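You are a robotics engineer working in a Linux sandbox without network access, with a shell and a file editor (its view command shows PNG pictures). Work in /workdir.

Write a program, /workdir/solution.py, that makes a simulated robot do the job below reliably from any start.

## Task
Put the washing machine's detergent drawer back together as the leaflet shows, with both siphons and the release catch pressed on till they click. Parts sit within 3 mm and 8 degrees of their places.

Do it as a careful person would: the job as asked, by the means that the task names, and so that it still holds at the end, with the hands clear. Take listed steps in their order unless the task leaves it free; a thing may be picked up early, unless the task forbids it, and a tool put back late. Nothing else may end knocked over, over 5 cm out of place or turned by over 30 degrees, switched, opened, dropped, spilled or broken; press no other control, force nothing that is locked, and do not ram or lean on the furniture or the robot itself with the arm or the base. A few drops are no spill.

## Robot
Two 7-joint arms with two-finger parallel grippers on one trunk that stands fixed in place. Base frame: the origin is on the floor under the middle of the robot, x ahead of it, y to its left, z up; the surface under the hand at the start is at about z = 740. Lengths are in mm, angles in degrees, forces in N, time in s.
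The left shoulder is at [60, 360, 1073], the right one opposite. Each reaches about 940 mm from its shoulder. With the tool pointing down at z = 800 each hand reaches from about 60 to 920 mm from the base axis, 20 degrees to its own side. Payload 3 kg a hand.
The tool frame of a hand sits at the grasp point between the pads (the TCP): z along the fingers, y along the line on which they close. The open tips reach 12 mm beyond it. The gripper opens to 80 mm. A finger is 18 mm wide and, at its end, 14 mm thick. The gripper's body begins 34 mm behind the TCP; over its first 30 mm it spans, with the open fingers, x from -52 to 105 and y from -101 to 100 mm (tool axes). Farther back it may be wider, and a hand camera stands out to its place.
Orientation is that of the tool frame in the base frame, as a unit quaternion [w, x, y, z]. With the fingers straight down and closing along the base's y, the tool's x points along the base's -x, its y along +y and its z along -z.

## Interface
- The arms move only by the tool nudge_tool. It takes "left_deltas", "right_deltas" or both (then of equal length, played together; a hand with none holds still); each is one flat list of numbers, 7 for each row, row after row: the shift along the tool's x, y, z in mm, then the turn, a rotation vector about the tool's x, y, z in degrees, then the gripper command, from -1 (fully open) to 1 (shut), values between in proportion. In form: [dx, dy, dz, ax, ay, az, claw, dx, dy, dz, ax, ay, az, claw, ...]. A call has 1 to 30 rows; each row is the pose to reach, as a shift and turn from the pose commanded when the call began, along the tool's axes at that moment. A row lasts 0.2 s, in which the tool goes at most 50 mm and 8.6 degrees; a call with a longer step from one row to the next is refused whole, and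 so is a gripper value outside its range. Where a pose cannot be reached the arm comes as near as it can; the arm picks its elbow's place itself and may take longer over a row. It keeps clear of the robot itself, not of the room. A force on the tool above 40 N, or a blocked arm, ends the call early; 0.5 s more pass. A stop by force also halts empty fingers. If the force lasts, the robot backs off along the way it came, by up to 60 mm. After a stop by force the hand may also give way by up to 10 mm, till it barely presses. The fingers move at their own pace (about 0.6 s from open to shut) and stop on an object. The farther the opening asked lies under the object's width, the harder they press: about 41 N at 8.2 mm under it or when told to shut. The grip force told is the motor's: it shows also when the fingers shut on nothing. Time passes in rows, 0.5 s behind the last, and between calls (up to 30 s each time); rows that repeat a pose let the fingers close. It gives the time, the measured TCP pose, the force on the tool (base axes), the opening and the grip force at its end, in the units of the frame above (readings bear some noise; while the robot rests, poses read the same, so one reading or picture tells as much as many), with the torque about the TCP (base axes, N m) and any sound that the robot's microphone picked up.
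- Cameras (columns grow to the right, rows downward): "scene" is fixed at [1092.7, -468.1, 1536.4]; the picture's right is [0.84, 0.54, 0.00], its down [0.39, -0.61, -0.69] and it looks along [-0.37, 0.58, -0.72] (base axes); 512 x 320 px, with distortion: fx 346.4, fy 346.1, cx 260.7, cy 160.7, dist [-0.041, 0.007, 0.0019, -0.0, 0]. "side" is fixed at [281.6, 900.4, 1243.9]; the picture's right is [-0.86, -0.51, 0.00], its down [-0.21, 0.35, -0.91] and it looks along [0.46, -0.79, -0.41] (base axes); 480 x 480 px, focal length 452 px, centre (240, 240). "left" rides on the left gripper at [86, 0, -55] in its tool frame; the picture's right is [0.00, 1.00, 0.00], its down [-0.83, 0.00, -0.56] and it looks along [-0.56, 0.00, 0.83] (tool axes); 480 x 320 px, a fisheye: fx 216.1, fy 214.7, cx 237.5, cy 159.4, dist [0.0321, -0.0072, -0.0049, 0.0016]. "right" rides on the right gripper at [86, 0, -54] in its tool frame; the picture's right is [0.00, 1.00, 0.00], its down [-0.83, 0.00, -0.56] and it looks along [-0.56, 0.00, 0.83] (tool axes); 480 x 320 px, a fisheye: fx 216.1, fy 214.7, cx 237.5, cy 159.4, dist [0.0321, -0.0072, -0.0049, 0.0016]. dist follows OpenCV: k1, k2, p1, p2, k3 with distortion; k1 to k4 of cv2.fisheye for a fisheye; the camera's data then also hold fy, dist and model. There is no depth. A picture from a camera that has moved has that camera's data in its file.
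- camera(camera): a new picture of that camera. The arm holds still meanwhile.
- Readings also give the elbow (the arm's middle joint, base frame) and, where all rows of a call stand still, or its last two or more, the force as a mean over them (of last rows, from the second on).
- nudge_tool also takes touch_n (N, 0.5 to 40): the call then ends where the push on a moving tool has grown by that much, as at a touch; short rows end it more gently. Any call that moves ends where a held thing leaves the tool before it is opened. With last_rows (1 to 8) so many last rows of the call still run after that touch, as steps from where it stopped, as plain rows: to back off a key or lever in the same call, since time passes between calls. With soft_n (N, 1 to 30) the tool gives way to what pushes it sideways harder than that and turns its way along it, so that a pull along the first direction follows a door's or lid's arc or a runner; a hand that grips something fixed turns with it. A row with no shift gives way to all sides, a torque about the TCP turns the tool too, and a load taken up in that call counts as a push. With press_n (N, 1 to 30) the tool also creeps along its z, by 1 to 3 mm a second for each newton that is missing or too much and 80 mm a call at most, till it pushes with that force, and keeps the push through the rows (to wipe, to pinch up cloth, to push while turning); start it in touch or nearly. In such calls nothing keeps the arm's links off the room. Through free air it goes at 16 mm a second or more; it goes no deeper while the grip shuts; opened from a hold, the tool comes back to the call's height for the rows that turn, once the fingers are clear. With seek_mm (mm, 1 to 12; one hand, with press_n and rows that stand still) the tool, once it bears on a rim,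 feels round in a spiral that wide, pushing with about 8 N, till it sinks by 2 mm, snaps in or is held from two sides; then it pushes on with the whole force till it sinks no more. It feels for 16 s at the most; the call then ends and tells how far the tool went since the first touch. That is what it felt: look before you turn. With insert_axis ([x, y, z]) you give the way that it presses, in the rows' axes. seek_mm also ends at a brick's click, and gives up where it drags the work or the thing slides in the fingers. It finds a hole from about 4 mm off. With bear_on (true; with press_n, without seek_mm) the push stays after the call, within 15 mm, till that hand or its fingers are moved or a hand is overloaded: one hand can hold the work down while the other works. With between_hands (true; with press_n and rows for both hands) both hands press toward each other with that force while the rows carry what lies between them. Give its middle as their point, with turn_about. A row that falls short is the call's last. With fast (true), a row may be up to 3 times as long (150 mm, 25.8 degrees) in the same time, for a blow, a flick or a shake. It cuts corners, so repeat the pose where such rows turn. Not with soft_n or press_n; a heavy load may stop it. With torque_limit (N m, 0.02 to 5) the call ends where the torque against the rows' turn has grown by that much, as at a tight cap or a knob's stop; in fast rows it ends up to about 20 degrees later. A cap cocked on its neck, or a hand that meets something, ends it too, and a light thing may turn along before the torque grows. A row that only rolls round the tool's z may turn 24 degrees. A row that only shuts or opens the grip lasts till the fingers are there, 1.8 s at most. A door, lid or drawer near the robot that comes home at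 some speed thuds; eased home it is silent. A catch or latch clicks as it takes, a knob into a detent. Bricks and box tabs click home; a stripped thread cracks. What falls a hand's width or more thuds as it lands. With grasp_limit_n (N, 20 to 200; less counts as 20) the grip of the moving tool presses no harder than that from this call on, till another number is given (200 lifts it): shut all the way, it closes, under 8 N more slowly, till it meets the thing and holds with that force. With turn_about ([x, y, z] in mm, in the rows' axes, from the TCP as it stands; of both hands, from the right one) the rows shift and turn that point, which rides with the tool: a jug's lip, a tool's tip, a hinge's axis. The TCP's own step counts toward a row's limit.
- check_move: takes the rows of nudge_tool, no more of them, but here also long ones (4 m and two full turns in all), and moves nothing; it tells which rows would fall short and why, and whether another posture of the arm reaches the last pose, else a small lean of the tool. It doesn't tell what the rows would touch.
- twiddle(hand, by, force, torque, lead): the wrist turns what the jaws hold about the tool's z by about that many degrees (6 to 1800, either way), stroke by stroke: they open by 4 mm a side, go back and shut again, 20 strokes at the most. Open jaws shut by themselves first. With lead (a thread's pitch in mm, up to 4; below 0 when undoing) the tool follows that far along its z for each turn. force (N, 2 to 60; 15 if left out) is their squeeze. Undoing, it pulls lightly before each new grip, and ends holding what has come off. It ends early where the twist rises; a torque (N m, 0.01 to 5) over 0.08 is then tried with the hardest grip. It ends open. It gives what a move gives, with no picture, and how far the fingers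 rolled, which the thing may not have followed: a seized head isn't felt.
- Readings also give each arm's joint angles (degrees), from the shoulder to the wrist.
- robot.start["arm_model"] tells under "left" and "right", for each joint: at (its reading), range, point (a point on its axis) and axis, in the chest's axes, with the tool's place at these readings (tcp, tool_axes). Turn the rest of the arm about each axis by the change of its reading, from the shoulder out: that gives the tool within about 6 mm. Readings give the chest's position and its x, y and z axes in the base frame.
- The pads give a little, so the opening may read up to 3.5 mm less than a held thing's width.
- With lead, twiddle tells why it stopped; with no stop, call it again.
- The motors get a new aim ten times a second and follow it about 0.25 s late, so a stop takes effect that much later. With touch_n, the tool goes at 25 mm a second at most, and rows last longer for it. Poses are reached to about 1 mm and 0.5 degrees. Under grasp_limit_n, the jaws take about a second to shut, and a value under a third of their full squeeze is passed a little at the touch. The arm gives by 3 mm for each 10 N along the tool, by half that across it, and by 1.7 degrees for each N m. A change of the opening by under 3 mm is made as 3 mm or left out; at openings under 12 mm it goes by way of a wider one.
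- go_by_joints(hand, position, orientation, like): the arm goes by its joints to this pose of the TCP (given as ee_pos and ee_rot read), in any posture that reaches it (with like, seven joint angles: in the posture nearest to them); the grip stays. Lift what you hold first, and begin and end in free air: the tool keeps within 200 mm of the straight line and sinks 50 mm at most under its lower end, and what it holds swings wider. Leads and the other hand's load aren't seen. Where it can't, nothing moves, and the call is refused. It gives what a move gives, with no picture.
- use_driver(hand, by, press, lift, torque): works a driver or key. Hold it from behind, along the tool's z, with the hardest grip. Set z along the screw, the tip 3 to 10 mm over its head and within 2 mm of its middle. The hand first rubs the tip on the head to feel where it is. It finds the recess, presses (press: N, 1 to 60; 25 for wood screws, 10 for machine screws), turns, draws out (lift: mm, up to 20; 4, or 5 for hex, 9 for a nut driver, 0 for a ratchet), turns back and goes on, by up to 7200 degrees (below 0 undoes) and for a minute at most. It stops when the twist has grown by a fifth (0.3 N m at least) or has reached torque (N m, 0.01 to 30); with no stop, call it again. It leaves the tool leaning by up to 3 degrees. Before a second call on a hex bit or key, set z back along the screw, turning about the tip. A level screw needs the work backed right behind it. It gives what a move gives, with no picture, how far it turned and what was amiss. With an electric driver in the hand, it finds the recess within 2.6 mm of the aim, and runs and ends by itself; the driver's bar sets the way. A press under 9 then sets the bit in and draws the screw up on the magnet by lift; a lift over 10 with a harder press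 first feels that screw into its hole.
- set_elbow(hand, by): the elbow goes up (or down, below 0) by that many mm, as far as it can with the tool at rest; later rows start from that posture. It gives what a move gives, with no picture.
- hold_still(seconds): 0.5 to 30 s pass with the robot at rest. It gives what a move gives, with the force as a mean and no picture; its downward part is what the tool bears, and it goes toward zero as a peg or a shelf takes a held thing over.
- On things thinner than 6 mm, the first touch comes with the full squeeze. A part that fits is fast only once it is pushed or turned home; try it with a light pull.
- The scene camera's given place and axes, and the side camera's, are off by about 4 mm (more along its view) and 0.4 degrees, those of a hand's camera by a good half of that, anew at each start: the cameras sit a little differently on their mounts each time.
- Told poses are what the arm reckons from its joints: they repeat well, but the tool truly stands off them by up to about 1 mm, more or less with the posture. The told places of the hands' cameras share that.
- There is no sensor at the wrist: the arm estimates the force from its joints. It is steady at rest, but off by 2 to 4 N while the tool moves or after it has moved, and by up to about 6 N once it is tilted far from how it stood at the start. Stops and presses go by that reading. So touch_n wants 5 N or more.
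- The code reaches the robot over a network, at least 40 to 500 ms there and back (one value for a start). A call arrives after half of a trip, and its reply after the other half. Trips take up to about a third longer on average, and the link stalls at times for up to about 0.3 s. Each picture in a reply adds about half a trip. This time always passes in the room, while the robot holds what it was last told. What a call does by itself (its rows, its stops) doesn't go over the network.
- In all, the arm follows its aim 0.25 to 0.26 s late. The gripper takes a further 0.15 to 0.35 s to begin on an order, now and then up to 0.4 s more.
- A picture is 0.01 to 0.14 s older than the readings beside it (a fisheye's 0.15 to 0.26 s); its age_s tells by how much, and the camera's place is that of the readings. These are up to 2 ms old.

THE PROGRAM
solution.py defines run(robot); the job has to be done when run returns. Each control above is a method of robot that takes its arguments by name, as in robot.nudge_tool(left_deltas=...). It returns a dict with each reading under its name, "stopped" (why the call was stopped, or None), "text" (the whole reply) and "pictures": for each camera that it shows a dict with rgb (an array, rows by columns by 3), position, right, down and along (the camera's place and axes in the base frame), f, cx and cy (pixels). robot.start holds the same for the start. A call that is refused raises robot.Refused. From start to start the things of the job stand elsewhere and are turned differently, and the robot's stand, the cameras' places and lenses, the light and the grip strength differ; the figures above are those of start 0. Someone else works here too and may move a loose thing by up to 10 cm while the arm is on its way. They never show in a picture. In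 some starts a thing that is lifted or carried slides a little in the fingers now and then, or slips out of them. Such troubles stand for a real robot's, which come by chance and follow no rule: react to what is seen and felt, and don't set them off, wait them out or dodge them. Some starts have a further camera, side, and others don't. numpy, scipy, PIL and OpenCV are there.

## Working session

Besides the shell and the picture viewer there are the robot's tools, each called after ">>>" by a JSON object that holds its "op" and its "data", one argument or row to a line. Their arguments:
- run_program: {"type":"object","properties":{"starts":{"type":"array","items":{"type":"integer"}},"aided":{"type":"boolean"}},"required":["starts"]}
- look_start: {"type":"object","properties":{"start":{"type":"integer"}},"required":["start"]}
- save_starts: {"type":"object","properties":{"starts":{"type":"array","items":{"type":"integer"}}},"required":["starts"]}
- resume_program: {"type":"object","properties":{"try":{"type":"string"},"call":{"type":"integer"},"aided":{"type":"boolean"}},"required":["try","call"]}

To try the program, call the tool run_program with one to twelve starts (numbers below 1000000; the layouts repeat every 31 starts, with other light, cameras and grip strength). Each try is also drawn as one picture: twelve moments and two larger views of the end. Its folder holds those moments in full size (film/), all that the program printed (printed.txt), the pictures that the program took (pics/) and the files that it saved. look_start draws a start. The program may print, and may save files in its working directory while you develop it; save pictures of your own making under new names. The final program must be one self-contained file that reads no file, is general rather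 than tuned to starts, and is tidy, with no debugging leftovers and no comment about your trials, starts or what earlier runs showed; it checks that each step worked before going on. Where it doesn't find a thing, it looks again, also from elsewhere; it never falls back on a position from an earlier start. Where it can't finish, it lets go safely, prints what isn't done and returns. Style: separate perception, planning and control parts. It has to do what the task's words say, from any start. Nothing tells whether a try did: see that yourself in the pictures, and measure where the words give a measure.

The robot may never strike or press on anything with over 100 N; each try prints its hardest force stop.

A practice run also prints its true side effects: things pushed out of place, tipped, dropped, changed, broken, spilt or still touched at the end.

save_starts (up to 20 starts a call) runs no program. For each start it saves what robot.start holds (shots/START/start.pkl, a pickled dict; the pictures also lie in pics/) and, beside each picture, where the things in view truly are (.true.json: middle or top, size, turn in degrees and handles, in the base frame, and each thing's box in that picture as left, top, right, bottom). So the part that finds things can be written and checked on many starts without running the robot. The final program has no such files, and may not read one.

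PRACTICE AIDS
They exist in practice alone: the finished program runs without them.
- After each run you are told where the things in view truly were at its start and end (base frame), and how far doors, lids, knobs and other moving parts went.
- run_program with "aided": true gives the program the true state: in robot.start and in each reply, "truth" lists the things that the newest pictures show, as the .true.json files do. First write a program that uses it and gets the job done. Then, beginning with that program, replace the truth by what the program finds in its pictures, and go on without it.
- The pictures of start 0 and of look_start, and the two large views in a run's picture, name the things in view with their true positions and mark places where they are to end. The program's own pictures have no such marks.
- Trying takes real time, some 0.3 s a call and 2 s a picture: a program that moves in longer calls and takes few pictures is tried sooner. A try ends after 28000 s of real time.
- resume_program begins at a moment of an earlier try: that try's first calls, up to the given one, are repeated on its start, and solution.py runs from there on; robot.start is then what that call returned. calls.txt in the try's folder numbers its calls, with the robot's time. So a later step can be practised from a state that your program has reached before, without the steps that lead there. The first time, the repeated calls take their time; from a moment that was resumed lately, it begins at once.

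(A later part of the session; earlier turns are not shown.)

```bash
cd /workdir && wc -l src/*.py dev/*.py && cat mk.sh lg && cat src/00_geometry.py src/10_things.py
```

```text
   237 src/00_geometry.py
   153 src/10_things.py
   184 src/20_perception.py
   178 src/25_search.py
   128 src/27_scene.py
    90 src/30_kinematics.py
   257 src/40_planner.py
   105 src/50_rig.py
   302 src/60_job.py
    55 dev/base.py
    34 dev/cam.py
    35 dev/dbg.py
    24 dev/e1.py
    34 dev/e2.py
    67 dev/e3.py
    18 dev/e4.py
    13 dev/e5.py
    46 dev/hooks.py
     6 dev/lay.py
    92 dev/lib.py
    56 dev/mock.py
    36 dev/show.py
    10 dev/t1.py
    23 dev/t10.py
     9 dev/t11.py
    17 dev/t12.py
    10 dev/t13.py
     7 dev/t14.py
     8 dev/t15.py
     9 dev/t16.py
    24 dev/t17.py
     9 dev/t18.py
    12 dev/t19.py
    31 dev/t2.py
    10 dev/t20.py
    10 dev/t21.py
     7 dev/t22.py
    22 dev/t23.py
    19 dev/t24.py
    12 dev/t3.py
    17 dev/t4.py
    19 dev/t5.py
     7 dev/t6.py
    31 dev/t7.py
    21 dev/t8.py
    19 dev/t9.py
     6 dev/truth.py
     5 dev/v.py
  2524 total
#!/bin/bash
cd /workdir; cat src/[0-9]*.py dev/dbg.py dev/hooks.py > solution.py; cd tmp; python -c "exec(open('../solution.py').read())" && echo built
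#!/bin/bash
# lg RUN [from] [to]: the log without the calls
grep -v "^  \[" /workdir/runs/$1/log.txt | sed 's/  */ /g; s/ [0-9.]*s$//' | cut -c1-${W:-230} | sed -n "${2:-1},${3:-9999}p"
"""Puts a washing machine's detergent drawer together, in the order of its leaflet.

Lengths are in mm, angles in degrees and forces in N; a pose is a 4 x 4 matrix.
The file has five parts: geometry, the things of the job, perception, planning and control.
"""
import itertools
from dataclasses import dataclass

import cv2
import numpy as np
from scipy.spatial.transform import Rotation

cv2.setNumThreads(1)

# ======================================================================================
# Geometry
# ======================================================================================

X, Y, Z = np.eye(3)


def unit(v):
    v = np.asarray(v, float)
    return v / (np.linalg.norm(v, axis=-1, keepdims=True) + 1e-12)


def frame(rotation=np.eye(3), position=(0, 0, 0)):
    pose = np.eye(4)
    pose[:3, :3], pose[:3, 3] = rotation, position
    return pose


def shift(*offset):
    return frame(position=np.ravel(offset))


def turn(axis, angle=1.0):
    return frame(cv2.Rodrigues(np.radians(angle) * np.asarray(axis, float))[0])


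def twist(delta):
    """The pose for a shift and a rotation vector."""
    return shift(delta[:3]) @ turn(delta[3:])


def untwist(pose):
    return np.r_[pose[:3, 3], Rotation.from_matrix(pose[:3, :3]).as_rotvec(degrees=True)]


def inverse(pose):
    return frame(pose[:3, :3].T, -pose[:3, :3].T @ pose[:3, 3])


def apply(pose, points):
    return np.asarray(points, float) @ pose[:3, :3].T + pose[:3, 3]


def apart(a, b):
    """The distance and the angle between two poses."""
    delta = untwist(inverse(a) @ b)
    return np.linalg.norm(delta[:3]), np.linalg.norm(delta[3:])


def between(a, b, share):
    return a @ twist(share * untwist(inverse(a) @ b))


def raised(pose, height):
    return shift(0, 0, height) @ pose


def heading(vector):
    return np.degrees(np.arctan2(vector[1], vector[0]))


def wrap(angle):
    return (angle + 180) % 360 - 180


class Shape:
    """A rigid union of boxes (x0, x1, y0, y1, z0, z1, fillet) and upright cylinders
    (x, y, radius, z0, z1, bore at the bottom, bore at the top, fillet at the top)."""

    def __init__(self, boxes=(), cylinders=(), marks=(), spacing=None):
        self.boxes = np.array([(*b, 0)[:7] for b in boxes], float).reshape(-1, 7)
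        self.cylinders = np.array([(*c, 0, 0, 0)[:8] for c in cylinders], float).reshape(-1, 8)
        x, y, r, z0, z1 = self.cylinders.T[:5]
        self.low = np.vstack([self.boxes[:, 0:6:2], np.c_[x - r, y - r, z0]])
        self.high = np.vstack([self.boxes[:, 1:6:2], np.c_[x + r, y + r, z1]])
        self.middle = (self.low.min(0) + self.high.max(0)) / 2
        self.size = self.high.max(0) - self.low.min(0)
        self.radius = np.linalg.norm(self.size) / 2
        self.hulls = [np.array(list(itertools.product(*zip(b[0:6:2], b[1:6:2])))) for b in self.boxes]
        self.hulls += [np.vstack([(x, y, z) + r * circle(16) for z in (z0, z1)])
                       for x, y, r, z0, z1 in self.cylinders[:, :5]]
        self.corners = np.vstack(self.hulls)
        if spacing:
            self._sample_edges(spacing, marks)

    def _sample_edges(self, spacing, marks):
        """Points on the convex edges: centre of the fillet, tangent, both faces' normals, fillet, owner."""
        rows = []

        def add(points, tangent, first, second, fillet, owner):
            points = np.atleast_2d(points)
            vectors = [np.broadcast_to(v, points.shape) for v in (tangent, first, second)]
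            rows.append(np.c_[points, *vectors, np.tile([fillet, owner], (len(points), 1))])

        def spread(start, end):
            count = max(1, round((end - start) / spacing))
            return start + (end - start) * (np.arange(count)[:, None] + 0.5) / count

        axes = np.eye(3)
        for owner, box in enumerate(self.boxes):
            low, high = box[0:6:2] + box[6], box[1:6:2] - box[6]
            for i, s, t in itertools.product(range(3), (-1, 1), (-1, 1)):
                j, k = (i + 1) % 3, (i + 2) % 3
                foot = axes[j] * (high if s > 0 else low)[j] + axes[k] * (high if t > 0 else low)[k]
                add(foot + axes[i] * spread(low[i], high[i]), axes[i], s * axes[j], t * axes[k], box[6], owner)
        for owner, (x, y, r, z0, z1, below, above, fillet) in enumerate(self.cylinders, len(self.boxes)):
            rims = (r, z0, 1, -Z, 0), (r - fillet, z1 - fillet, 1, Z, fillet), (below, z0, 0, -Z, 0), (above, z1, 0, Z, 0)
            for radius, z, outer, face, rounding in rims:
                if radius:
                    out = circle(max(12, round(2 * np.pi * radius / spacing)))
                    add((x, y, z) + radius * out, np.cross(Z, out), face, out if outer else face, rounding, owner)
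            for sign in (-1, 1):
                add((x, y, 0) + Z * spread(z0, z1 - fillet), sign * Z, 0, 0, r, owner)
        edges = np.vstack(rows)
        first, second = edges[:, 6:9], edges[:, 9:12]
        corner = edges[:, :3] + edges[:, 12:13] * (first + second)
        covered = sum(self._contains(corner + k * (first - second), edges[:, 13]) for k in (-0.3, 0.3))
        rows = [edges[(covered == 0) | ~first.any(1)]]
        for start, end, normal in marks:
            way = np.subtract(end, start)
            add(start + unit(way) * spread(0, np.linalg.norm(way)), unit(way), normal, normal, 0, -1)
        self.edges = np.vstack(rows)

    def _contains(self, points, owners):
        inside = ((points[:, None] > self.low) & (points[:, None] < self.high)).all(2)
        radial = np.linalg.norm(points[:, None, :2] - self.cylinders[:, :2], axis=2)
        inside[:, len(self.boxes):] &= radial < self.cylinders[:, 2]
        return (inside & (owners[:, None] != np.arange(inside.shape[1]))).any(1)

    def hides(self, points, eye, margin, owners=None):
        """Which points the shape, grown by margin, hides from the eye."""
        way = eye - points + 1e-9
        along = (((self.middle - points) * way).sum(1) / (way ** 2).sum(1)).clip(0, 1)
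        near = np.linalg.norm(points + along[:, None] * way - self.middle, axis=1) < self.radius + 2 * abs(margin)
        points, way = points[near], way[near, None]
        a, b = (self.low - margin - points[:, None]) / way, (self.high + margin - points[:, None]) / way
        enter, leave = np.minimum(a, b).max(2), np.maximum(a, b).min(2)
        n = len(self.boxes)
        offset, flat = points[:, None, :2] - self.cylinders[:, :2], way[..., :2]
        speed = (flat ** 2).sum(2)
        nearest = -(offset * flat).sum(2) / speed
        half = nearest ** 2 - ((offset ** 2).sum(2) - (self.cylinders[:, 2] + margin) ** 2) / speed
        half = np.sqrt(np.maximum(half, 0))
        enter[:, n:], leave[:, n:] = np.maximum(enter[:, n:], nearest - half), np.minimum(leave[:, n:], nearest + half)
        hit = (enter < leave) & (leave > 0) & (leave < 1)
        if owners is not None:
            hit &= owners[near, None] != np.arange(hit.shape[1])
        near[near] = hit.any(1)
        return near

    def outline(self, eye):
        """The edge points seen from the eye, with their tangents, the directions across them
        (outward at a contour), whether they lie on a contour, and their rows in self.edges."""
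        core, tangent, first, second = np.split(self.edges[:, :12], 4, axis=1)
        sight = unit(eye - core)
        facing = np.c_[(first * sight).sum(1), (second * sight).sum(1)] > 0
        across = np.cross(tangent, sight)
        seen = (facing.any(1) | ~first.any(1)) & (np.linalg.norm(across, axis=1) > 0.3)
        across = unit(across) * np.where((across * (first + second)).sum(1, keepdims=True) < 0, -1, 1)
        contour = ~facing.all(1)
        points = core + self.edges[:, 12:13] * np.where(contour[:, None], across, unit(first + second))
        index = np.flatnonzero(seen)
        index = index[~self.hides(points[index], eye, -0.2, self.edges[index, 13])]
        return points[index], tangent[index], across[index], contour[index], index

    def blocks(self, poses):
        """The bounding boxes of the primitives at one or many poses."""
        return Blocks.at(poses, (self.low + self.high) / 2, (self.high - self.low) / 2)


@dataclass
class Blocks:
    """Oriented boxes: centres (..., n, 3), axes (..., n, 3, 3) and half sizes (n, 3)."""
    centres: np.ndarray
    axes: np.ndarray
    halves: np.ndarray

    @staticmethod
    def at(poses, centres, halves):
        rotations = np.repeat(poses[..., None, :3, :3], len(halves), axis=-3)
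        return Blocks(np.einsum("...nij,...nj->...ni", rotations, centres) + poses[..., None, :3, 3], rotations, halves)

    @staticmethod
    def join(many):
        return Blocks(np.concatenate([b.centres for b in many], -2), np.concatenate([b.axes for b in many], -3),
                      np.concatenate([b.halves for b in many]))

    def __getitem__(self, placings):
        return Blocks(self.centres[placings], self.axes[placings], self.halves)

    def lowest(self):
        return self.centres[..., 2] - (np.abs(self.axes[..., 2, :]) * self.halves).sum(-1)

    def gaps(self, fixed, most=40.0):
        """For each box of each of many placings, a lower bound of its distance to the fixed boxes."""
        offsets = fixed.centres - self.centres[:, :, None]
        reach = np.linalg.norm(self.halves, axis=1)[:, None] + np.linalg.norm(fixed.halves, axis=1) + most
        p, i, j = np.nonzero((offsets ** 2).sum(-1) < reach ** 2)
        a, b = self.axes[p, i].transpose(0, 2, 1), fixed.axes[j].transpose(0, 2, 1)
        crossed = np.cross(a[:, :, None], b[:, None]).reshape(-1, 9, 3)
        directions = unit(np.concatenate([a, b, crossed], 1))
        gap = np.abs(directions @ offsets[p, i, j][:, :, None])[..., 0]
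        for axes, halves in ((self.axes[p, i], self.halves[i]), (fixed.axes[j], fixed.halves[j])):
            gap -= (np.abs(directions @ axes) * halves[:, None]).sum(2)
        result = np.full(self.centres.shape[:2], float(most))
        np.minimum.at(result, (p, i), gap.max(1))
        return result


def unhidden(points, eye, solids, margin):
    """Which points none of the solids (shape, pose, ...) hides from the eye."""
    seen = np.ones(len(points), bool)
    for shape, pose, *_ in solids:
        back = inverse(pose)
        seen[seen] = ~shape.hides(apply(back, points[seen]), apply(back, eye), margin)
    return seen


def circle(count):
    angles = np.arange(count) * 2 * np.pi / count
    return np.c_[np.cos(angles), np.sin(angles), np.zeros(count)]


# ======================================================================================
# The things of the job
# ======================================================================================

HANDS = ("left", "right")
WIDEST = 80.0
TABLE = 740.0
DOWN = turn(Y, 180)
HALF_TURN = turn(Z, 180)


def opposite(hand):
    return HANDS[1 - HANDS.index(hand)]


def mirrored(x0, x1, y0, y1, *rest):
    """A box and its mirror image across y = 0."""
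    return [(x0, x1, y0, y1, *rest), (x0, x1, -y1, -y0, *rest)]


def guide(x, y):
    """The four ribs that guide a plate across the channel with its middle at y."""
    return [(x + dx - 1.9, x + dx + 1.9, y + dy - 2.5, y + dy + 2.5, 3, 38.5) for dx in (-4.7, 4.7) for dy in (-20.5, 20.5)]


SHELL = Shape(
    [(-120, 120, -75, 75, 0, 3), (-120, -117, -75, 75, 3, 40), *mirrored(-117, 120, 72, 75, 3, 40),
     *mirrored(-117, 120, 23, 26, 3, 40), (-30, -27, -23, 23, 3, 40), (60, 63, -23, 23, 3, 40),
     (-46, -43, 26, 72, 3, 40), (117, 120, -72, 72, 3, 10), *guide(0, -49), *guide(85, 49),
     (85, 103, -4, 4, 3, 40), (-126, -120, -30, 30, 0, 40), (-132, -126, -38, 38, 0, 40)],
    [(-73.5, 0, 5, 3, 28), (16.5, 0, 5, 3, 28), (-73.5, 0, 15, 3, 4), (16.5, 0, 15, 3, 4)], spacing=4)
SIPHON = Shape(cylinders=[(0, 0, 9.5, 0, 29, 5.5, 0, 2)], spacing=1.5)
COVER = Shape([(-88.5, 88.5, -26, 26, 7, 9), *mirrored(-86, -2.7, 20, 22, 0, 7), *mirrored(2.7, 86, 20, 22, 0, 7)],
              [(x, 0, 15.5, 9, 20, 0, 11.5) for x in (-45, 45)], spacing=3)
CATCH = Shape([(-19, 19, -13, 13, 14, 22, 2), (-13, 13, -8, 8, 0, 14)], spacing=1.5)
PLATE = Shape([(-2, 2, -22.5, 22.5, 0, 43), (-6, 6, -16, 16, 43, 57, 1.5)], spacing=2)
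BASKET = Shape([(-34.5, 34.5, -22, 22, 0, 2), *mirrored(-34.5, 34.5, 19.5, 22, 2, 34),
                (-34.5, -32, -19.5, 19.5, 2, 34), (32, 34.5, -19.5, 19.5, 2, 34), (-1.5, 1.5, -19.5, 19.5, 2, 39),
                (-6, 6, -16, 16, 39, 55, 1.5)], spacing=2)
PANEL = Shape([(-16, 0, -85, 85, 0, 66, 3), (0, 13, -45, 45, 40, 44), *mirrored(0, 13, 39, 45, 0, 40),
               *mirrored(8, 13, 32, 39, 0, 40)],
              marks=[((-16.5, -35, z), (-16.5, 35, z), -X) for z in (10, 31)], spacing=3)
BLOCK = Shape([(-60, 60, -30, 30, 0, 6), *[(x - 4, x + 4, -30, 30, 6, 20) for x in (-42, -28, 28, 42)]], spacing=3)
SLOT_FLOOR = 6.0
DRAWER = Shape([(-150, 120, -85, 85, 0, 66)])
WALL = Shape([(-500, 1500, -50, 50, 0, 2000)])
DISC = Shape(cylinders=[(0, 0, 15, 0, 0.3)])
LEAFLET_FOOT = Shape([(0, 280, -212, 212, 0, 1)])
LEAFLET_FACE = Shape([(-0.5, 0.5, -210, 210, 0, 297)], spacing=6)
LEAFLET_BOARD = Shape([(-3, 30, -215, 215, 0, 302)])
LEAFLET_LEAN = turn(Y, 30)

FINGER_BOXES = 6
PLAY = 5.5


def gripper(opening, travel=0.0):
    """The hand in its tool frame, fingers first; each finger is thickened by the travel that it may make outward."""
    inner, outer = opening / 2, opening / 2 + travel
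    return Shape([*mirrored(-9, 9, inner, outer + 14, -5, 12), *mirrored(-10, 10, inner + 8, outer + 20, -14, -5),
                  *mirrored(-11, 11, inner + 11, outer + 26, -34, -14), (-21, 21, -103, 103, -100, -34),
                  (-52, -21, -17, 17, -84, -43), (73, 97, -15, 15, -80, -48), (97, 106, -15, 15, -83, -58),
                  (21, 73, -5, 5, -97, -65), (-68, 46, -78, 46, -155, -100), (-48, 48, -48, 48, -250, -155)])


def hand_blocks(tools, widths):
    """The room that the hand takes at each tool pose while it closes on a thing of that width, or lets it go."""
    shape = gripper(2, PLAY - 1)
    centres = (shape.low + shape.high) / 2
    outward = Y * np.sign(centres[:, 1:2]) * (np.arange(len(centres)) < FINGER_BOXES)[:, None]
    return Blocks.at(tools, centres + outward * np.reshape(widths, (-1, 1, 1)) / 2, (shape.high - shape.low) / 2)


@dataclass
class Grasps:
    """Tool poses in a thing's frame, with the width between the pads and a cost for each."""
    tools: np.ndarray
    widths: np.ndarray
    costs: np.ndarray

    @staticmethod
    def around(shape, pinches):
        """All ways to lay the pads on the pinches (point, closing axis, width, cost) that keep the hand off the shape."""
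        rows = []
        for point, axis, width, cost in pinches:
            forward = X if axis is Z else -Z
            for sign, angle, depth in itertools.product((1, -1), range(0, 360, 10), (3.5, 6, 8.2, 9.6)):
                axes = np.column_stack([np.cross(sign * axis, forward), sign * axis, forward])
                tool = frame(axes, point) @ turn(Y, angle) @ shift(0, 0, -depth)
                rows.append((tool, width, cost + 0.04 * (depth - 3.5) ** 2))
        tools, widths, costs = map(np.array, zip(*rows))
        free = hand_blocks(tools, widths).gaps(shape.blocks(np.eye(4)), 2).min(1) > 0.6
        return Grasps(tools[free], widths[free], costs[free])


class Thing:
    """Something on the table.

    downs are the directions in its own frame that may point down while it rests, and it looks the same
    after a turn by 360 / fold about its z. A part also has pinches, a seat in the shell's frame,
    and the height over that seat at which it enters its guides. Not every part stands safely on its own.
    Where there is a reversal, it leads to a pose that looks much alike; facing is the evidence against that pose."""

    def __init__(self, name, shape, tint, downs=(-Z,), fold=1, pinches=(), seat=None, entry=0.0, clicks=False, stands=True,
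                 reversal=None):
        self.name, self.shape, self.tint, self.fold = name, shape, tint, fold
        self.entry, self.clicks, self.stands, self.reversal = entry, clicks, stands, reversal
        self.seat = seat and shift(seat)
        self.twins = [turn(Z, 360 * k / fold) for k in range(fold)]
        self.rests = [self._resting(unit(down)) for down in downs]
        self.grasps = Grasps.around(shape, pinches) if pinches else None
        self.pose, self.facing = None, 0.0

    def _resting(self, down):
        """Its pose on a level plane, with its middle over the origin."""
        axis = unit(np.cross(down, -Z)) if abs(down[2]) < 0.999 else Y
        pose = turn(axis, np.degrees(np.arccos(-down[2])))
        middle = apply(pose, self.shape.middle)
        return shift(-middle[0], -middle[1], -apply(pose, self.shape.corners)[:, 2].min()) @ pose

    @property
    def middle(self):
        return apply(self.pose, self.shape.middle)


def siphon(colour, x):
    pinches = [((0, 0, z), Y, 19, cost) for z, cost in ((14.5, 0.2), (19, 0), (23.5, 0.4))] + [((0, 0, 14.5), Z, 29, 3)]
    return Thing(f"{colour} siphon", SIPHON, colour, (X, -Z, Z), 8, pinches, (x, 0, 4), 24, clicks=True,
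                 reversal=shift(0, 0, 29) @ turn(Y, 180))


def plate(name, tint, seat):
    pinches = [((0, 0, 50), X, 12, 0), ((0, 0, 50), Y, 32, 2)]
    return Thing(name, PLATE, tint, (-Z, (1, 0, -0.093)), 2, pinches, seat, 37, stands=False)


def catalogue():
    """The shell, the parts in the leaflet's order, the plates' block and the leaflet."""
    walls = [((x, y, 33), Y, 3, 1 + abs(x) / 60) for x in (-95, -58, 40) for y in (-24.5, 24.5)]
    shell = Thing("shell", SHELL, "pale", pinches=[((-28.5, 0, 33), X, 3, 0), ((61.5, 0, 33), X, 3, 1.5), *walls])
    cover = Thing("cover", COVER, "sky", (-Z, Z), 2,
                  [((45, 0, 16), axis, 31, 0) for axis in circle(8)[:4]] + [((0, 0, 8), Y, 52, 3)], (-28.5, 0, 33), 7)
    catch = Thing("release catch", CATCH, "orange", (-Z, Z, (0, 1, -0.3), (1, 0, -0.35)), 2,
                  [((0, 0, 19.4), Y, 26, 0), ((0, 0, 20), X, 38, 1)], (94, 0, 28), 12, clicks=True)
    basket = Thing("basket", BASKET, "yellow", (-Z, X, Y, (21, 0, 28.5)), 2,
                   [((0, 0, 47), X, 12, 0), ((0, 0, 47), Y, 32, 1), ((0, 0, 22), Y, 44, 3)], (-81.5, 49, 3), 37)
    panel = Thing("front panel", PANEL, "pale", (-Z, -X, X), 1,
                  [((-8, y, 55), X, 16, abs(y) / 20) for y in (-60, -30, 0, 30, 60)], (-133.3, 0, 0), 40)
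    parts = [siphon("blue", -73.5), siphon("green", 16.5), cover, catch, plate("sieve", "pale", (85, 49, 3)),
             plate("gate", "purple", (0, -49, 3)), basket, panel]
    return shell, parts, Thing("block", BLOCK, "wood", fold=2), Thing("leaflet", LEAFLET_FOOT, "pale")
```

```bash
cd /workdir && cat src/50_rig.py src/60_job.py
```

```text
# ======================================================================================
# Control
# ======================================================================================

class Rig:
    """The arms, the grippers and the hand cameras."""

    def __init__(self, robot):
        self.robot, self.reading = robot, robot.start
        chest = frame(np.transpose(robot.start["chest axes"]), robot.start["chest position"])
        self.arms = {hand: Arm(robot.start["arm_model"][hand], chest) for hand in HANDS}
        self.cameras = {hand: Camera(inverse(self.tool(hand)) @ told_pose(robot.start["pictures"][hand])) for hand in HANDS}
        self.aims = {hand: self.tool(hand) for hand in HANDS}
        self.asked = {hand: WIDEST for hand in HANDS}
        self.clicks = 0

    def tool(self, hand):
        w, x, y, z = self.reading[f"{hand}_ee_rot"]
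        return frame(Rotation.from_quat([x, y, z, w]).as_matrix(), self.reading[f"{hand}_ee_pos"])

    def joints(self, hand):
        return np.array(self.reading[f"{hand}_joint angles"])

    def opening(self, hand):
        return self.reading[f"{hand}_opening"]

    def force(self, hand):
        return np.array(self.reading[f"{hand}_contact_force"])

    def limbs(self, hand):
        """The hand and the links of one arm, as solids."""
        return [(gripper(self.opening(hand)), self.tool(hand)), *self.arms[hand].solids(self.joints(hand))]

    def _note(self, reply):
        self.reading = reply
        self.clicks += any(sound in str(reply.get("heard")) for sound in ("snap", "click"))
        return reply["stopped"]

    def play(self, hand, poses, **options):
        """Aims at the poses one after the other, one a row. Returns why it was stopped, if it was."""
        poses, claw = list(poses), 1 - 2 * self.asked[hand] / WIDEST
        while poses:
            back = inverse(self.aims[hand])
            rows = list(itertools.takewhile(lambda row: np.linalg.norm(row[3:]) < 160, (untwist(back @ p) for p in poses[:30])))
            deltas = [float(value) for row in rows for value in (*row, claw)]
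            stop = self._note(self.robot.nudge_tool(**{f"{hand}_deltas": deltas}, **options))
            self.aims[hand], poses = self.tool(hand) if stop else poses[len(rows) - 1], poses[len(rows):]
            if stop:
                return stop
        return None

    def follow(self, hand, legs, speed, **options):
        """Moves through free air at speed (mm/s), coming to rest at the end of each leg of poses."""
        astray = np.any(np.greater(apart(self.aims[hand], self.tool(hand)), (2.5, 1.2)))
        self.aims[hand] = between(self.aims[hand], self.tool(hand), 1 if astray else 0.4)
        rows = [self.aims[hand]]
        for leg in legs:
            path = [rows[-1], *leg]
            steps = np.array([untwist(inverse(a) @ b) for a, b in zip(path, path[1:])])
            lengths = np.maximum(np.linalg.norm(steps[:, :3], axis=1) / (0.2 * speed),
                                 np.linalg.norm(steps[:, 3:], axis=1) / min(7.5, 0.08 * speed))
            marks = np.r_[0, np.cumsum(lengths + 1e-6)]
            pace = np.r_[0.3, 0.7, np.ones(max(int(marks[-1]) - 1, 0)), 0.7, 0.3] if marks[-1] > 0.5 else np.ones(1)
            places = np.interp(np.cumsum(pace) / pace.sum() * marks[-1], marks, np.arange(len(path)))
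            index = np.minimum(places.astype(int), len(steps) - 1)
            rows += [path[i] @ twist(steps[i] * (place - i)) for i, place in zip(index, places)]
        return self.play(hand, rows[1:], **options)

    def lift(self, hand, height, speed, **options):
        """Raises the aim by height, or lowers it; this also works while the tool bears on something."""
        count = int(np.ceil(abs(height) / (0.2 * speed) + 1e-6))
        return self.play(hand, [raised(self.aims[hand], height * k / count) for k in range(1, count + 1)], **options)

    def settle(self, hand, goal, tip, tolerance=0.25):
        """Corrects the aim till the point tip, in the tool's frame, is where the pose goal has it."""
        for _ in range(6):
            error = untwist(inverse(self.tool(hand) @ shift(tip)) @ goal @ shift(tip))
            if np.linalg.norm((goal[:3, :3] @ error[:3])[:2]) < tolerance and np.linalg.norm(error[3:]) < 2 * tolerance:
                break
            self.play(hand, [self.aims[hand] @ shift(tip) @ twist(0.7 * np.clip(error, -4, 4)) @ shift(-tip)] * 2)

    def swing(self, hand, goal, joints):
        """Goes to the goal by the joints, ending in that posture. Returns why it was stopped or refused, if it was."""
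        x, y, z, w = Rotation.from_matrix(goal[:3, :3]).as_quat().tolist()
        try:
            stop = self._note(self.robot.go_by_joints(hand=hand, position=goal[:3, 3].tolist(), orientation=[w, x, y, z],
                                                      like=joints.tolist()))
        except self.robot.Refused as refusal:
            LAST.append(refusal)
            return "refused"
        self.aims[hand] = self.tool(hand) if stop else goal
        return stop

    def grip(self, hand, opening):
        self.asked[hand] = float(np.clip(opening, 0, WIDEST))
        self.play(hand, [self.aims[hand]] * 3)

    def rest(self, seconds=0.5):
        self._note(self.robot.hold_still(seconds=seconds))

    def look(self, hand):
        picture = self.robot.camera(camera=hand)["pictures"][hand]
        return View(picture, self.cameras[hand], self.limbs(hand)[:1] + self.limbs(opposite(hand)))


def alike(thing, pose, distance, angle):
    """Whether a thing is within that distance and angle of a pose."""
    return np.all(np.less(apart(pose @ shift(thing.shape.middle), thing.pose @ shift(thing.shape.middle)), (distance, angle)))


class Job:
    """Finds the things, brings the shell within reach of both hands and fits the parts one after the other."""
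    HOVER = 45.0
    ATTEMPTS = 14
    SURVEY = ((700, 380, 65), (730, 230, 0), (690, 80, -65), (480, 100, 0))
    POKES = ((0, 0), (0, 0), (0, 0.7), (0, -0.7), (0.8, 0), (-0.8, 0), (0.7, 1.3), (-0.7, -1.3), (-0.7, 1.3), (0.7, -1.3))

    def __init__(self, robot):
        self.rig, self.scene = Rig(robot), Scene()
        self.planner = Planner(self.rig, self.scene)
        self.hold, self.last_seen = None, {}

    # Moving

    def move(self, hand, legs, speed, **options):
        """Follows legs of poses through what should be free air."""
        self.heed(hand, self.rig.follow(hand, legs, speed, **options))

    def heed(self, hand, stop):
        self.check_hold()
        if stop and "out of reach" not in stop:
            raise Setback(f"the {hand} hand was stopped: {stop}")

    def reach(self, hand, goal):
        """Takes the first clear route to the goal that the robot accepts. Returns whether there was one."""
        hold = self.hold if self.hold and self.hold.hand == hand else None
        speed = 220 if hold is None else 80 if hold.thing is self.scene.shell else 160
        for path, joints in self.planner.routes(hand, goal, hold):
            if joints is None:
                self.move(hand, [path[:1], path[1:], [goal]], speed)
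                return True
            self.move(hand, [path[:1]], speed)
            stop = self.rig.swing(hand, path[-1], joints)
            if stop != "refused":
                self.heed(hand, stop)
                self.move(hand, [[goal]], speed)
                return True
        return False

    def travel(self, hand, goal):
        if max(apart(self.rig.tool(hand), goal)) > 2 and not self.reach(hand, goal):
            raise Setback(f"there is no clear way for the {hand} hand")

    def park(self, hand):
        self.rig.asked[hand] = WIDEST
        self.travel(hand, shift(400, 430 * (1 if hand == "left" else -1), 1040) @ DOWN)

    def check_hold(self):
        """Notes where the held thing is now, or that the fingers have lost it."""
        if self.hold:
            hold = self.hold
            self.scene.put(hold.thing, self.rig.tool(hold.hand) @ hold.grasp)
            if self.rig.opening(hold.hand) < hold.width / 2:
                self.hold = None
                self.lose(hold.thing)
                raise Setback(f"the {hold.thing.name} slipped out of the fingers")

    def release(self):
        hold, self.hold = self.hold, None
        self.rig.grip(hold.hand, hold.width + 2 * PLAY - 2)
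        self.move(hold.hand, [[raised(self.rig.aims[hold.hand], self.HOVER)]], 80)

    # Looking

    def survey(self):
        """Pictures of the whole table from the hands that are free."""
        views, free = [], [hand for hand in HANDS if not (self.hold and self.hold.hand == hand)]
        for hand in reversed(free):
            self.park(hand)
        for hand in free:
            side = 1 if hand == "left" else -1
            views.append(self.rig.look(hand))
            for x, y, yaw in self.SURVEY:
                self.travel(hand, shift(x, side * y, 1010) @ turn(Z, -side * yaw) @ DOWN)
                views.append(self.rig.look(hand))
            self.park(hand)
        return views

    def peek(self, hand, points, distances, elevations, solids, dislike):
        """Takes the hand's camera to the best viewpoint for the points; dislike adds a cost for each eye."""
        tools, eyes, costs = self.planner.viewpoints(hand, points, distances, elevations, solids)
        costs = costs + dislike(eyes)
        self.rig.asked[hand] = WIDEST
        if not any(self.reach(hand, tools[k]) for k in np.argsort(costs)[:min(5, np.isfinite(costs).sum())]):
            raise Setback(f"the {hand} camera finds no viewpoint")

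    def free_hand(self, place):
        if self.hold:
            return opposite(self.hold.hand)
        hand = min(HANDS, key=lambda hand: np.linalg.norm(place - self.rig.arms[hand].shoulder))
        self.park(opposite(hand))
        return hand

    def lose(self, thing):
        self.last_seen[thing] = thing.middle
        self.scene.put(thing, None)

    def find(self, thing):
        """Looks for a lost thing: from two sides where it was last, then all over the table."""
        if thing in self.last_seen:
            place, views = np.r_[self.last_seen.pop(thing)[:2], TABLE + 20], []
            hand = self.free_hand(place)
            for _ in range(2):
                self.peek(hand, place + 60 * circle(6), (280, 340), (56, 70), self.scene.solids(),
                          lambda eyes: sum(-np.linalg.norm(eyes - view.eye, axis=1).clip(0, 250) / 50 for view in views))
                views.append(self.rig.look(hand))
            if self.scene.locate(thing, views, place, 160):
                return
        views = self.survey()
        for other in self.scene.things:
            if other not in self.scene.seated and not (self.hold and self.hold.thing is other):
                self.scene.locate(other, views)
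        if thing.pose is None:
            raise Setback(f"the {thing.name} is not to be seen")

    def confirm(self, thing, view):
        """Makes sure that a thing lies as believed, give or take a little."""
        before = thing.pose
        if not self.scene.track(thing, view):
            self.lose(thing)
            raise Setback(f"the {thing.name} is not where it was")
        if not alike(thing, before, 8, 12):
            raise Setback(f"the {thing.name} lies otherwise than it seemed")

    def inspect(self, part):
        """Looks closely at a part till it is clear which way round it lies."""
        hand, eyes_before = self.free_hand(part.middle), []
        while part.facing < 0.7 and len(eyes_before) < 3:
            axis = part.pose[:3, 2]
            self.peek(hand, part.middle + part.shape.radius * circle(4) / 2, (170, 210, 270), (30, 42, 56, 70), self.scene.solids(part),
                      lambda eyes: -5 * np.abs(unit(eyes - part.middle) @ axis)
                      + sum(4 * np.exp(-np.linalg.norm(eyes - eye, axis=1) / 100) for eye in eyes_before))
            view = self.rig.look(hand)
            eyes_before.append(view.eye)
            if not self.scene.track(part, view):
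                self.lose(part)
                raise Setback(f"the {part.name} is not where it was")

    # Handling

    def pick(self, thing):
        rig = self.rig
        hold, thing.pose = self.planner.choose_grasp(thing)
        hand, tool = hold.hand, inverse(hold.grasp)
        self.park(opposite(hand))
        rig.asked[hand] = self.planner.opening(hold)
        self.travel(hand, raised(thing.pose @ tool, self.HOVER))
        for last_time in (False, True):
            self.confirm(thing, rig.look(hand))
            self.move(hand, [[raised(thing.pose @ tool, self.HOVER - 10)]], 60)
            self.move(hand, [[thing.pose @ tool]], 25, touch_n=12)
            before = thing.pose
            if last_time or (self.scene.track(thing, rig.look(hand)) and alike(thing, before, 4, 8)):
                break
            self.move(hand, [[raised(rig.aims[hand], self.HOVER)]], 60)
            if not alike(thing, before, 30, 30):
                raise Setback(f"the {thing.name} lies otherwise than it seemed")
        rig.settle(hand, thing.pose @ tool, np.zeros(3), 0.7)
        rig.grip(hand, 0)
        if not max(hold.width - 3.8, hold.width / 2) < rig.opening(hand) < hold.width + 2.5:
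            rig.grip(hand, hold.width + 2 * PLAY)
            self.lose(thing)
            raise Setback(f"the fingers missed the {thing.name}")
        hold.grasp = inverse(rig.tool(hand)) @ thing.pose
        hold.grasp[1, 3] -= apply(hold.grasp, tool[:3, 3])[1]
        self.hold = hold

    def put_down(self, pose):
        rig, hold = self.rig, self.hold
        hand, thing, height = hold.hand, hold.thing, 5 if hold.thing is self.scene.shell else 18
        self.travel(hand, raised(pose, height) @ inverse(hold.grasp))
        self.scene.gauge(hold, rig.tool(hand), [rig.look(hand)], False)
        self.move(hand, [[raised(pose, 4) @ inverse(hold.grasp)]], 25)
        rig.lift(hand, -6, 10)
        self.relax(hand)
        self.check_hold()
        self.release()
        self.scene.put(thing, pose)
        self.confirm(thing, rig.look(hand))

    def lag(self, hand):
        """How far the tool is held up above its aim."""
        return self.rig.tool(hand)[2, 3] - self.rig.aims[hand][2, 3]

    def relax(self, hand):
        if self.lag(hand) > 1:
            self.rig.lift(hand, self.lag(hand) - 0.5, 20)

    def line_up(self, seat, height, offset=(0, 0)):
        """Measures the held part and the shell from both hands, then sets the part at a height over its seat."""
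        rig, hold, scene = self.rig, self.hold, self.scene
        if not scene.gauge(hold, rig.tool(hold.hand), [rig.look(hand) for hand in HANDS], True):
            self.move(hold.hand, [[raised(rig.tool(hold.hand), 80)]], 80)
            self.lose(scene.shell)
            raise Setback(f"the shell and the {hold.thing.name} don't show clearly")
        goal = scene.shell.pose @ shift(*offset, height) @ seat @ inverse(hold.grasp)
        self.move(hold.hand, [[raised(goal, max(0, rig.tool(hold.hand)[2, 3] - goal[2, 3]))], [goal]], 20)
        return goal

    def enter(self, seat):
        """Gets the held part's lower end into its guides."""
        rig, hold = self.rig, self.hold
        self.line_up(seat, hold.thing.entry + 5)
        for offset in self.POKES:
            goal = self.line_up(seat, hold.thing.entry + 2, offset)
            rig.settle(hold.hand, goal, hold.grasp[:3, 3])
            free = self.lag(hold.hand)
            rig.lift(hold.hand, -8, 7)
            self.check_hold()
            if self.lag(hold.hand) - free < 2:
                return
            rig.lift(hold.hand, 10, 20)
        raise Setback(f"the {hold.thing.name} does not enter its guides")

    def push_home(self, seat):
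        """Slides the entered part down, and presses till it clicks or stops."""
        rig, hold = self.rig, self.hold
        hand, clicks = hold.hand, rig.clicks

        def height():
            return (inverse(self.scene.shell.pose @ seat) @ rig.tool(hand) @ hold.grasp)[2, 3]
        stop = rig.lift(hand, -height() - 1, 18)
        while not stop and rig.clicks == clicks and self.lag(hand) < (15 if hold.thing.clicks else 3 if height() < 1.5 else 9):
            stop = rig.lift(hand, -2.5, 12)
        self.relax(hand)
        self.check_hold()
        return rig.clicks > clicks

    def insert(self, pose):
        rig, hold, scene = self.rig, self.hold, self.scene
        part, hand, seat = hold.thing, hold.hand, inverse(scene.shell.pose) @ pose
        self.park(opposite(hand))
        self.travel(hand, raised(pose, part.entry + 18) @ inverse(hold.grasp))
        points = apply(part.pose, part.shape.edges[:: len(part.shape.edges) // 40, :3])
        own = unit((rig.tool(hand) @ rig.cameras[hand].place)[:3, 3] - part.middle)
        self.peek(opposite(hand), points - 15 * Z, (190, 230, 280, 340), (28, 40, 52), scene.solids(part),
                  lambda eyes: 3 * (unit(eyes - part.middle) @ own) ** 2)
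        try:
            self.enter(seat)
        except Setback:
            if self.hold:
                rig.lift(hand, 20, 20)
            raise
        clicked = self.push_home(seat)
        self.release()
        misfit = scene.misfit(part, seat, [rig.look(hand) for hand in HANDS])
        LAST.append(misfit)
        if clicked or (not part.clicks and misfit and misfit[0] < 2.3 and misfit[1] < 5):
            scene.seated[part] = seat
            scene.put(scene.shell, scene.shell.pose)
        elif misfit is None:
            self.lose(part)

    # The job

    def advance(self, thing):
        """Takes the next step with a thing: finds it, picks it up, or takes it to its next place."""
        for needed in (self.scene.shell, thing):
            if needed.pose is None:
                self.find(needed)
        if not self.hold:
            if thing.reversal is not None and thing.facing < 0.7:
                self.inspect(thing)
            self.pick(thing)
        pose, home = self.planner.choose_place(self.hold)
        if home:
            self.insert(pose)
        else:
            self.put_down(pose)

    def persist(self, thing, done):
        for _ in range(self.ATTEMPTS):
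            if done():
                break
            try:
                self.advance(thing)
            except Setback as setback:
                print(f"Setback: {setback}.")
        return done()

    def run(self):
        scene = self.scene
        scene.chart(self.survey())
        self.persist(scene.shell, lambda: scene.shell.pose is not None and not self.hold and not self.planner.worth_moving_shell())
        for part in scene.parts:
            if not self.persist(part, lambda: part in scene.seated):
                break
        if self.hold:
            self.release()
        for hand in HANDS:
            self.park(hand)
        missing = [part.name for part in scene.parts if part not in scene.seated]
        print(f"Not fitted: {', '.join(missing)}." if missing else "The drawer is put together.")


def run(robot):
    Job(robot).run()
```

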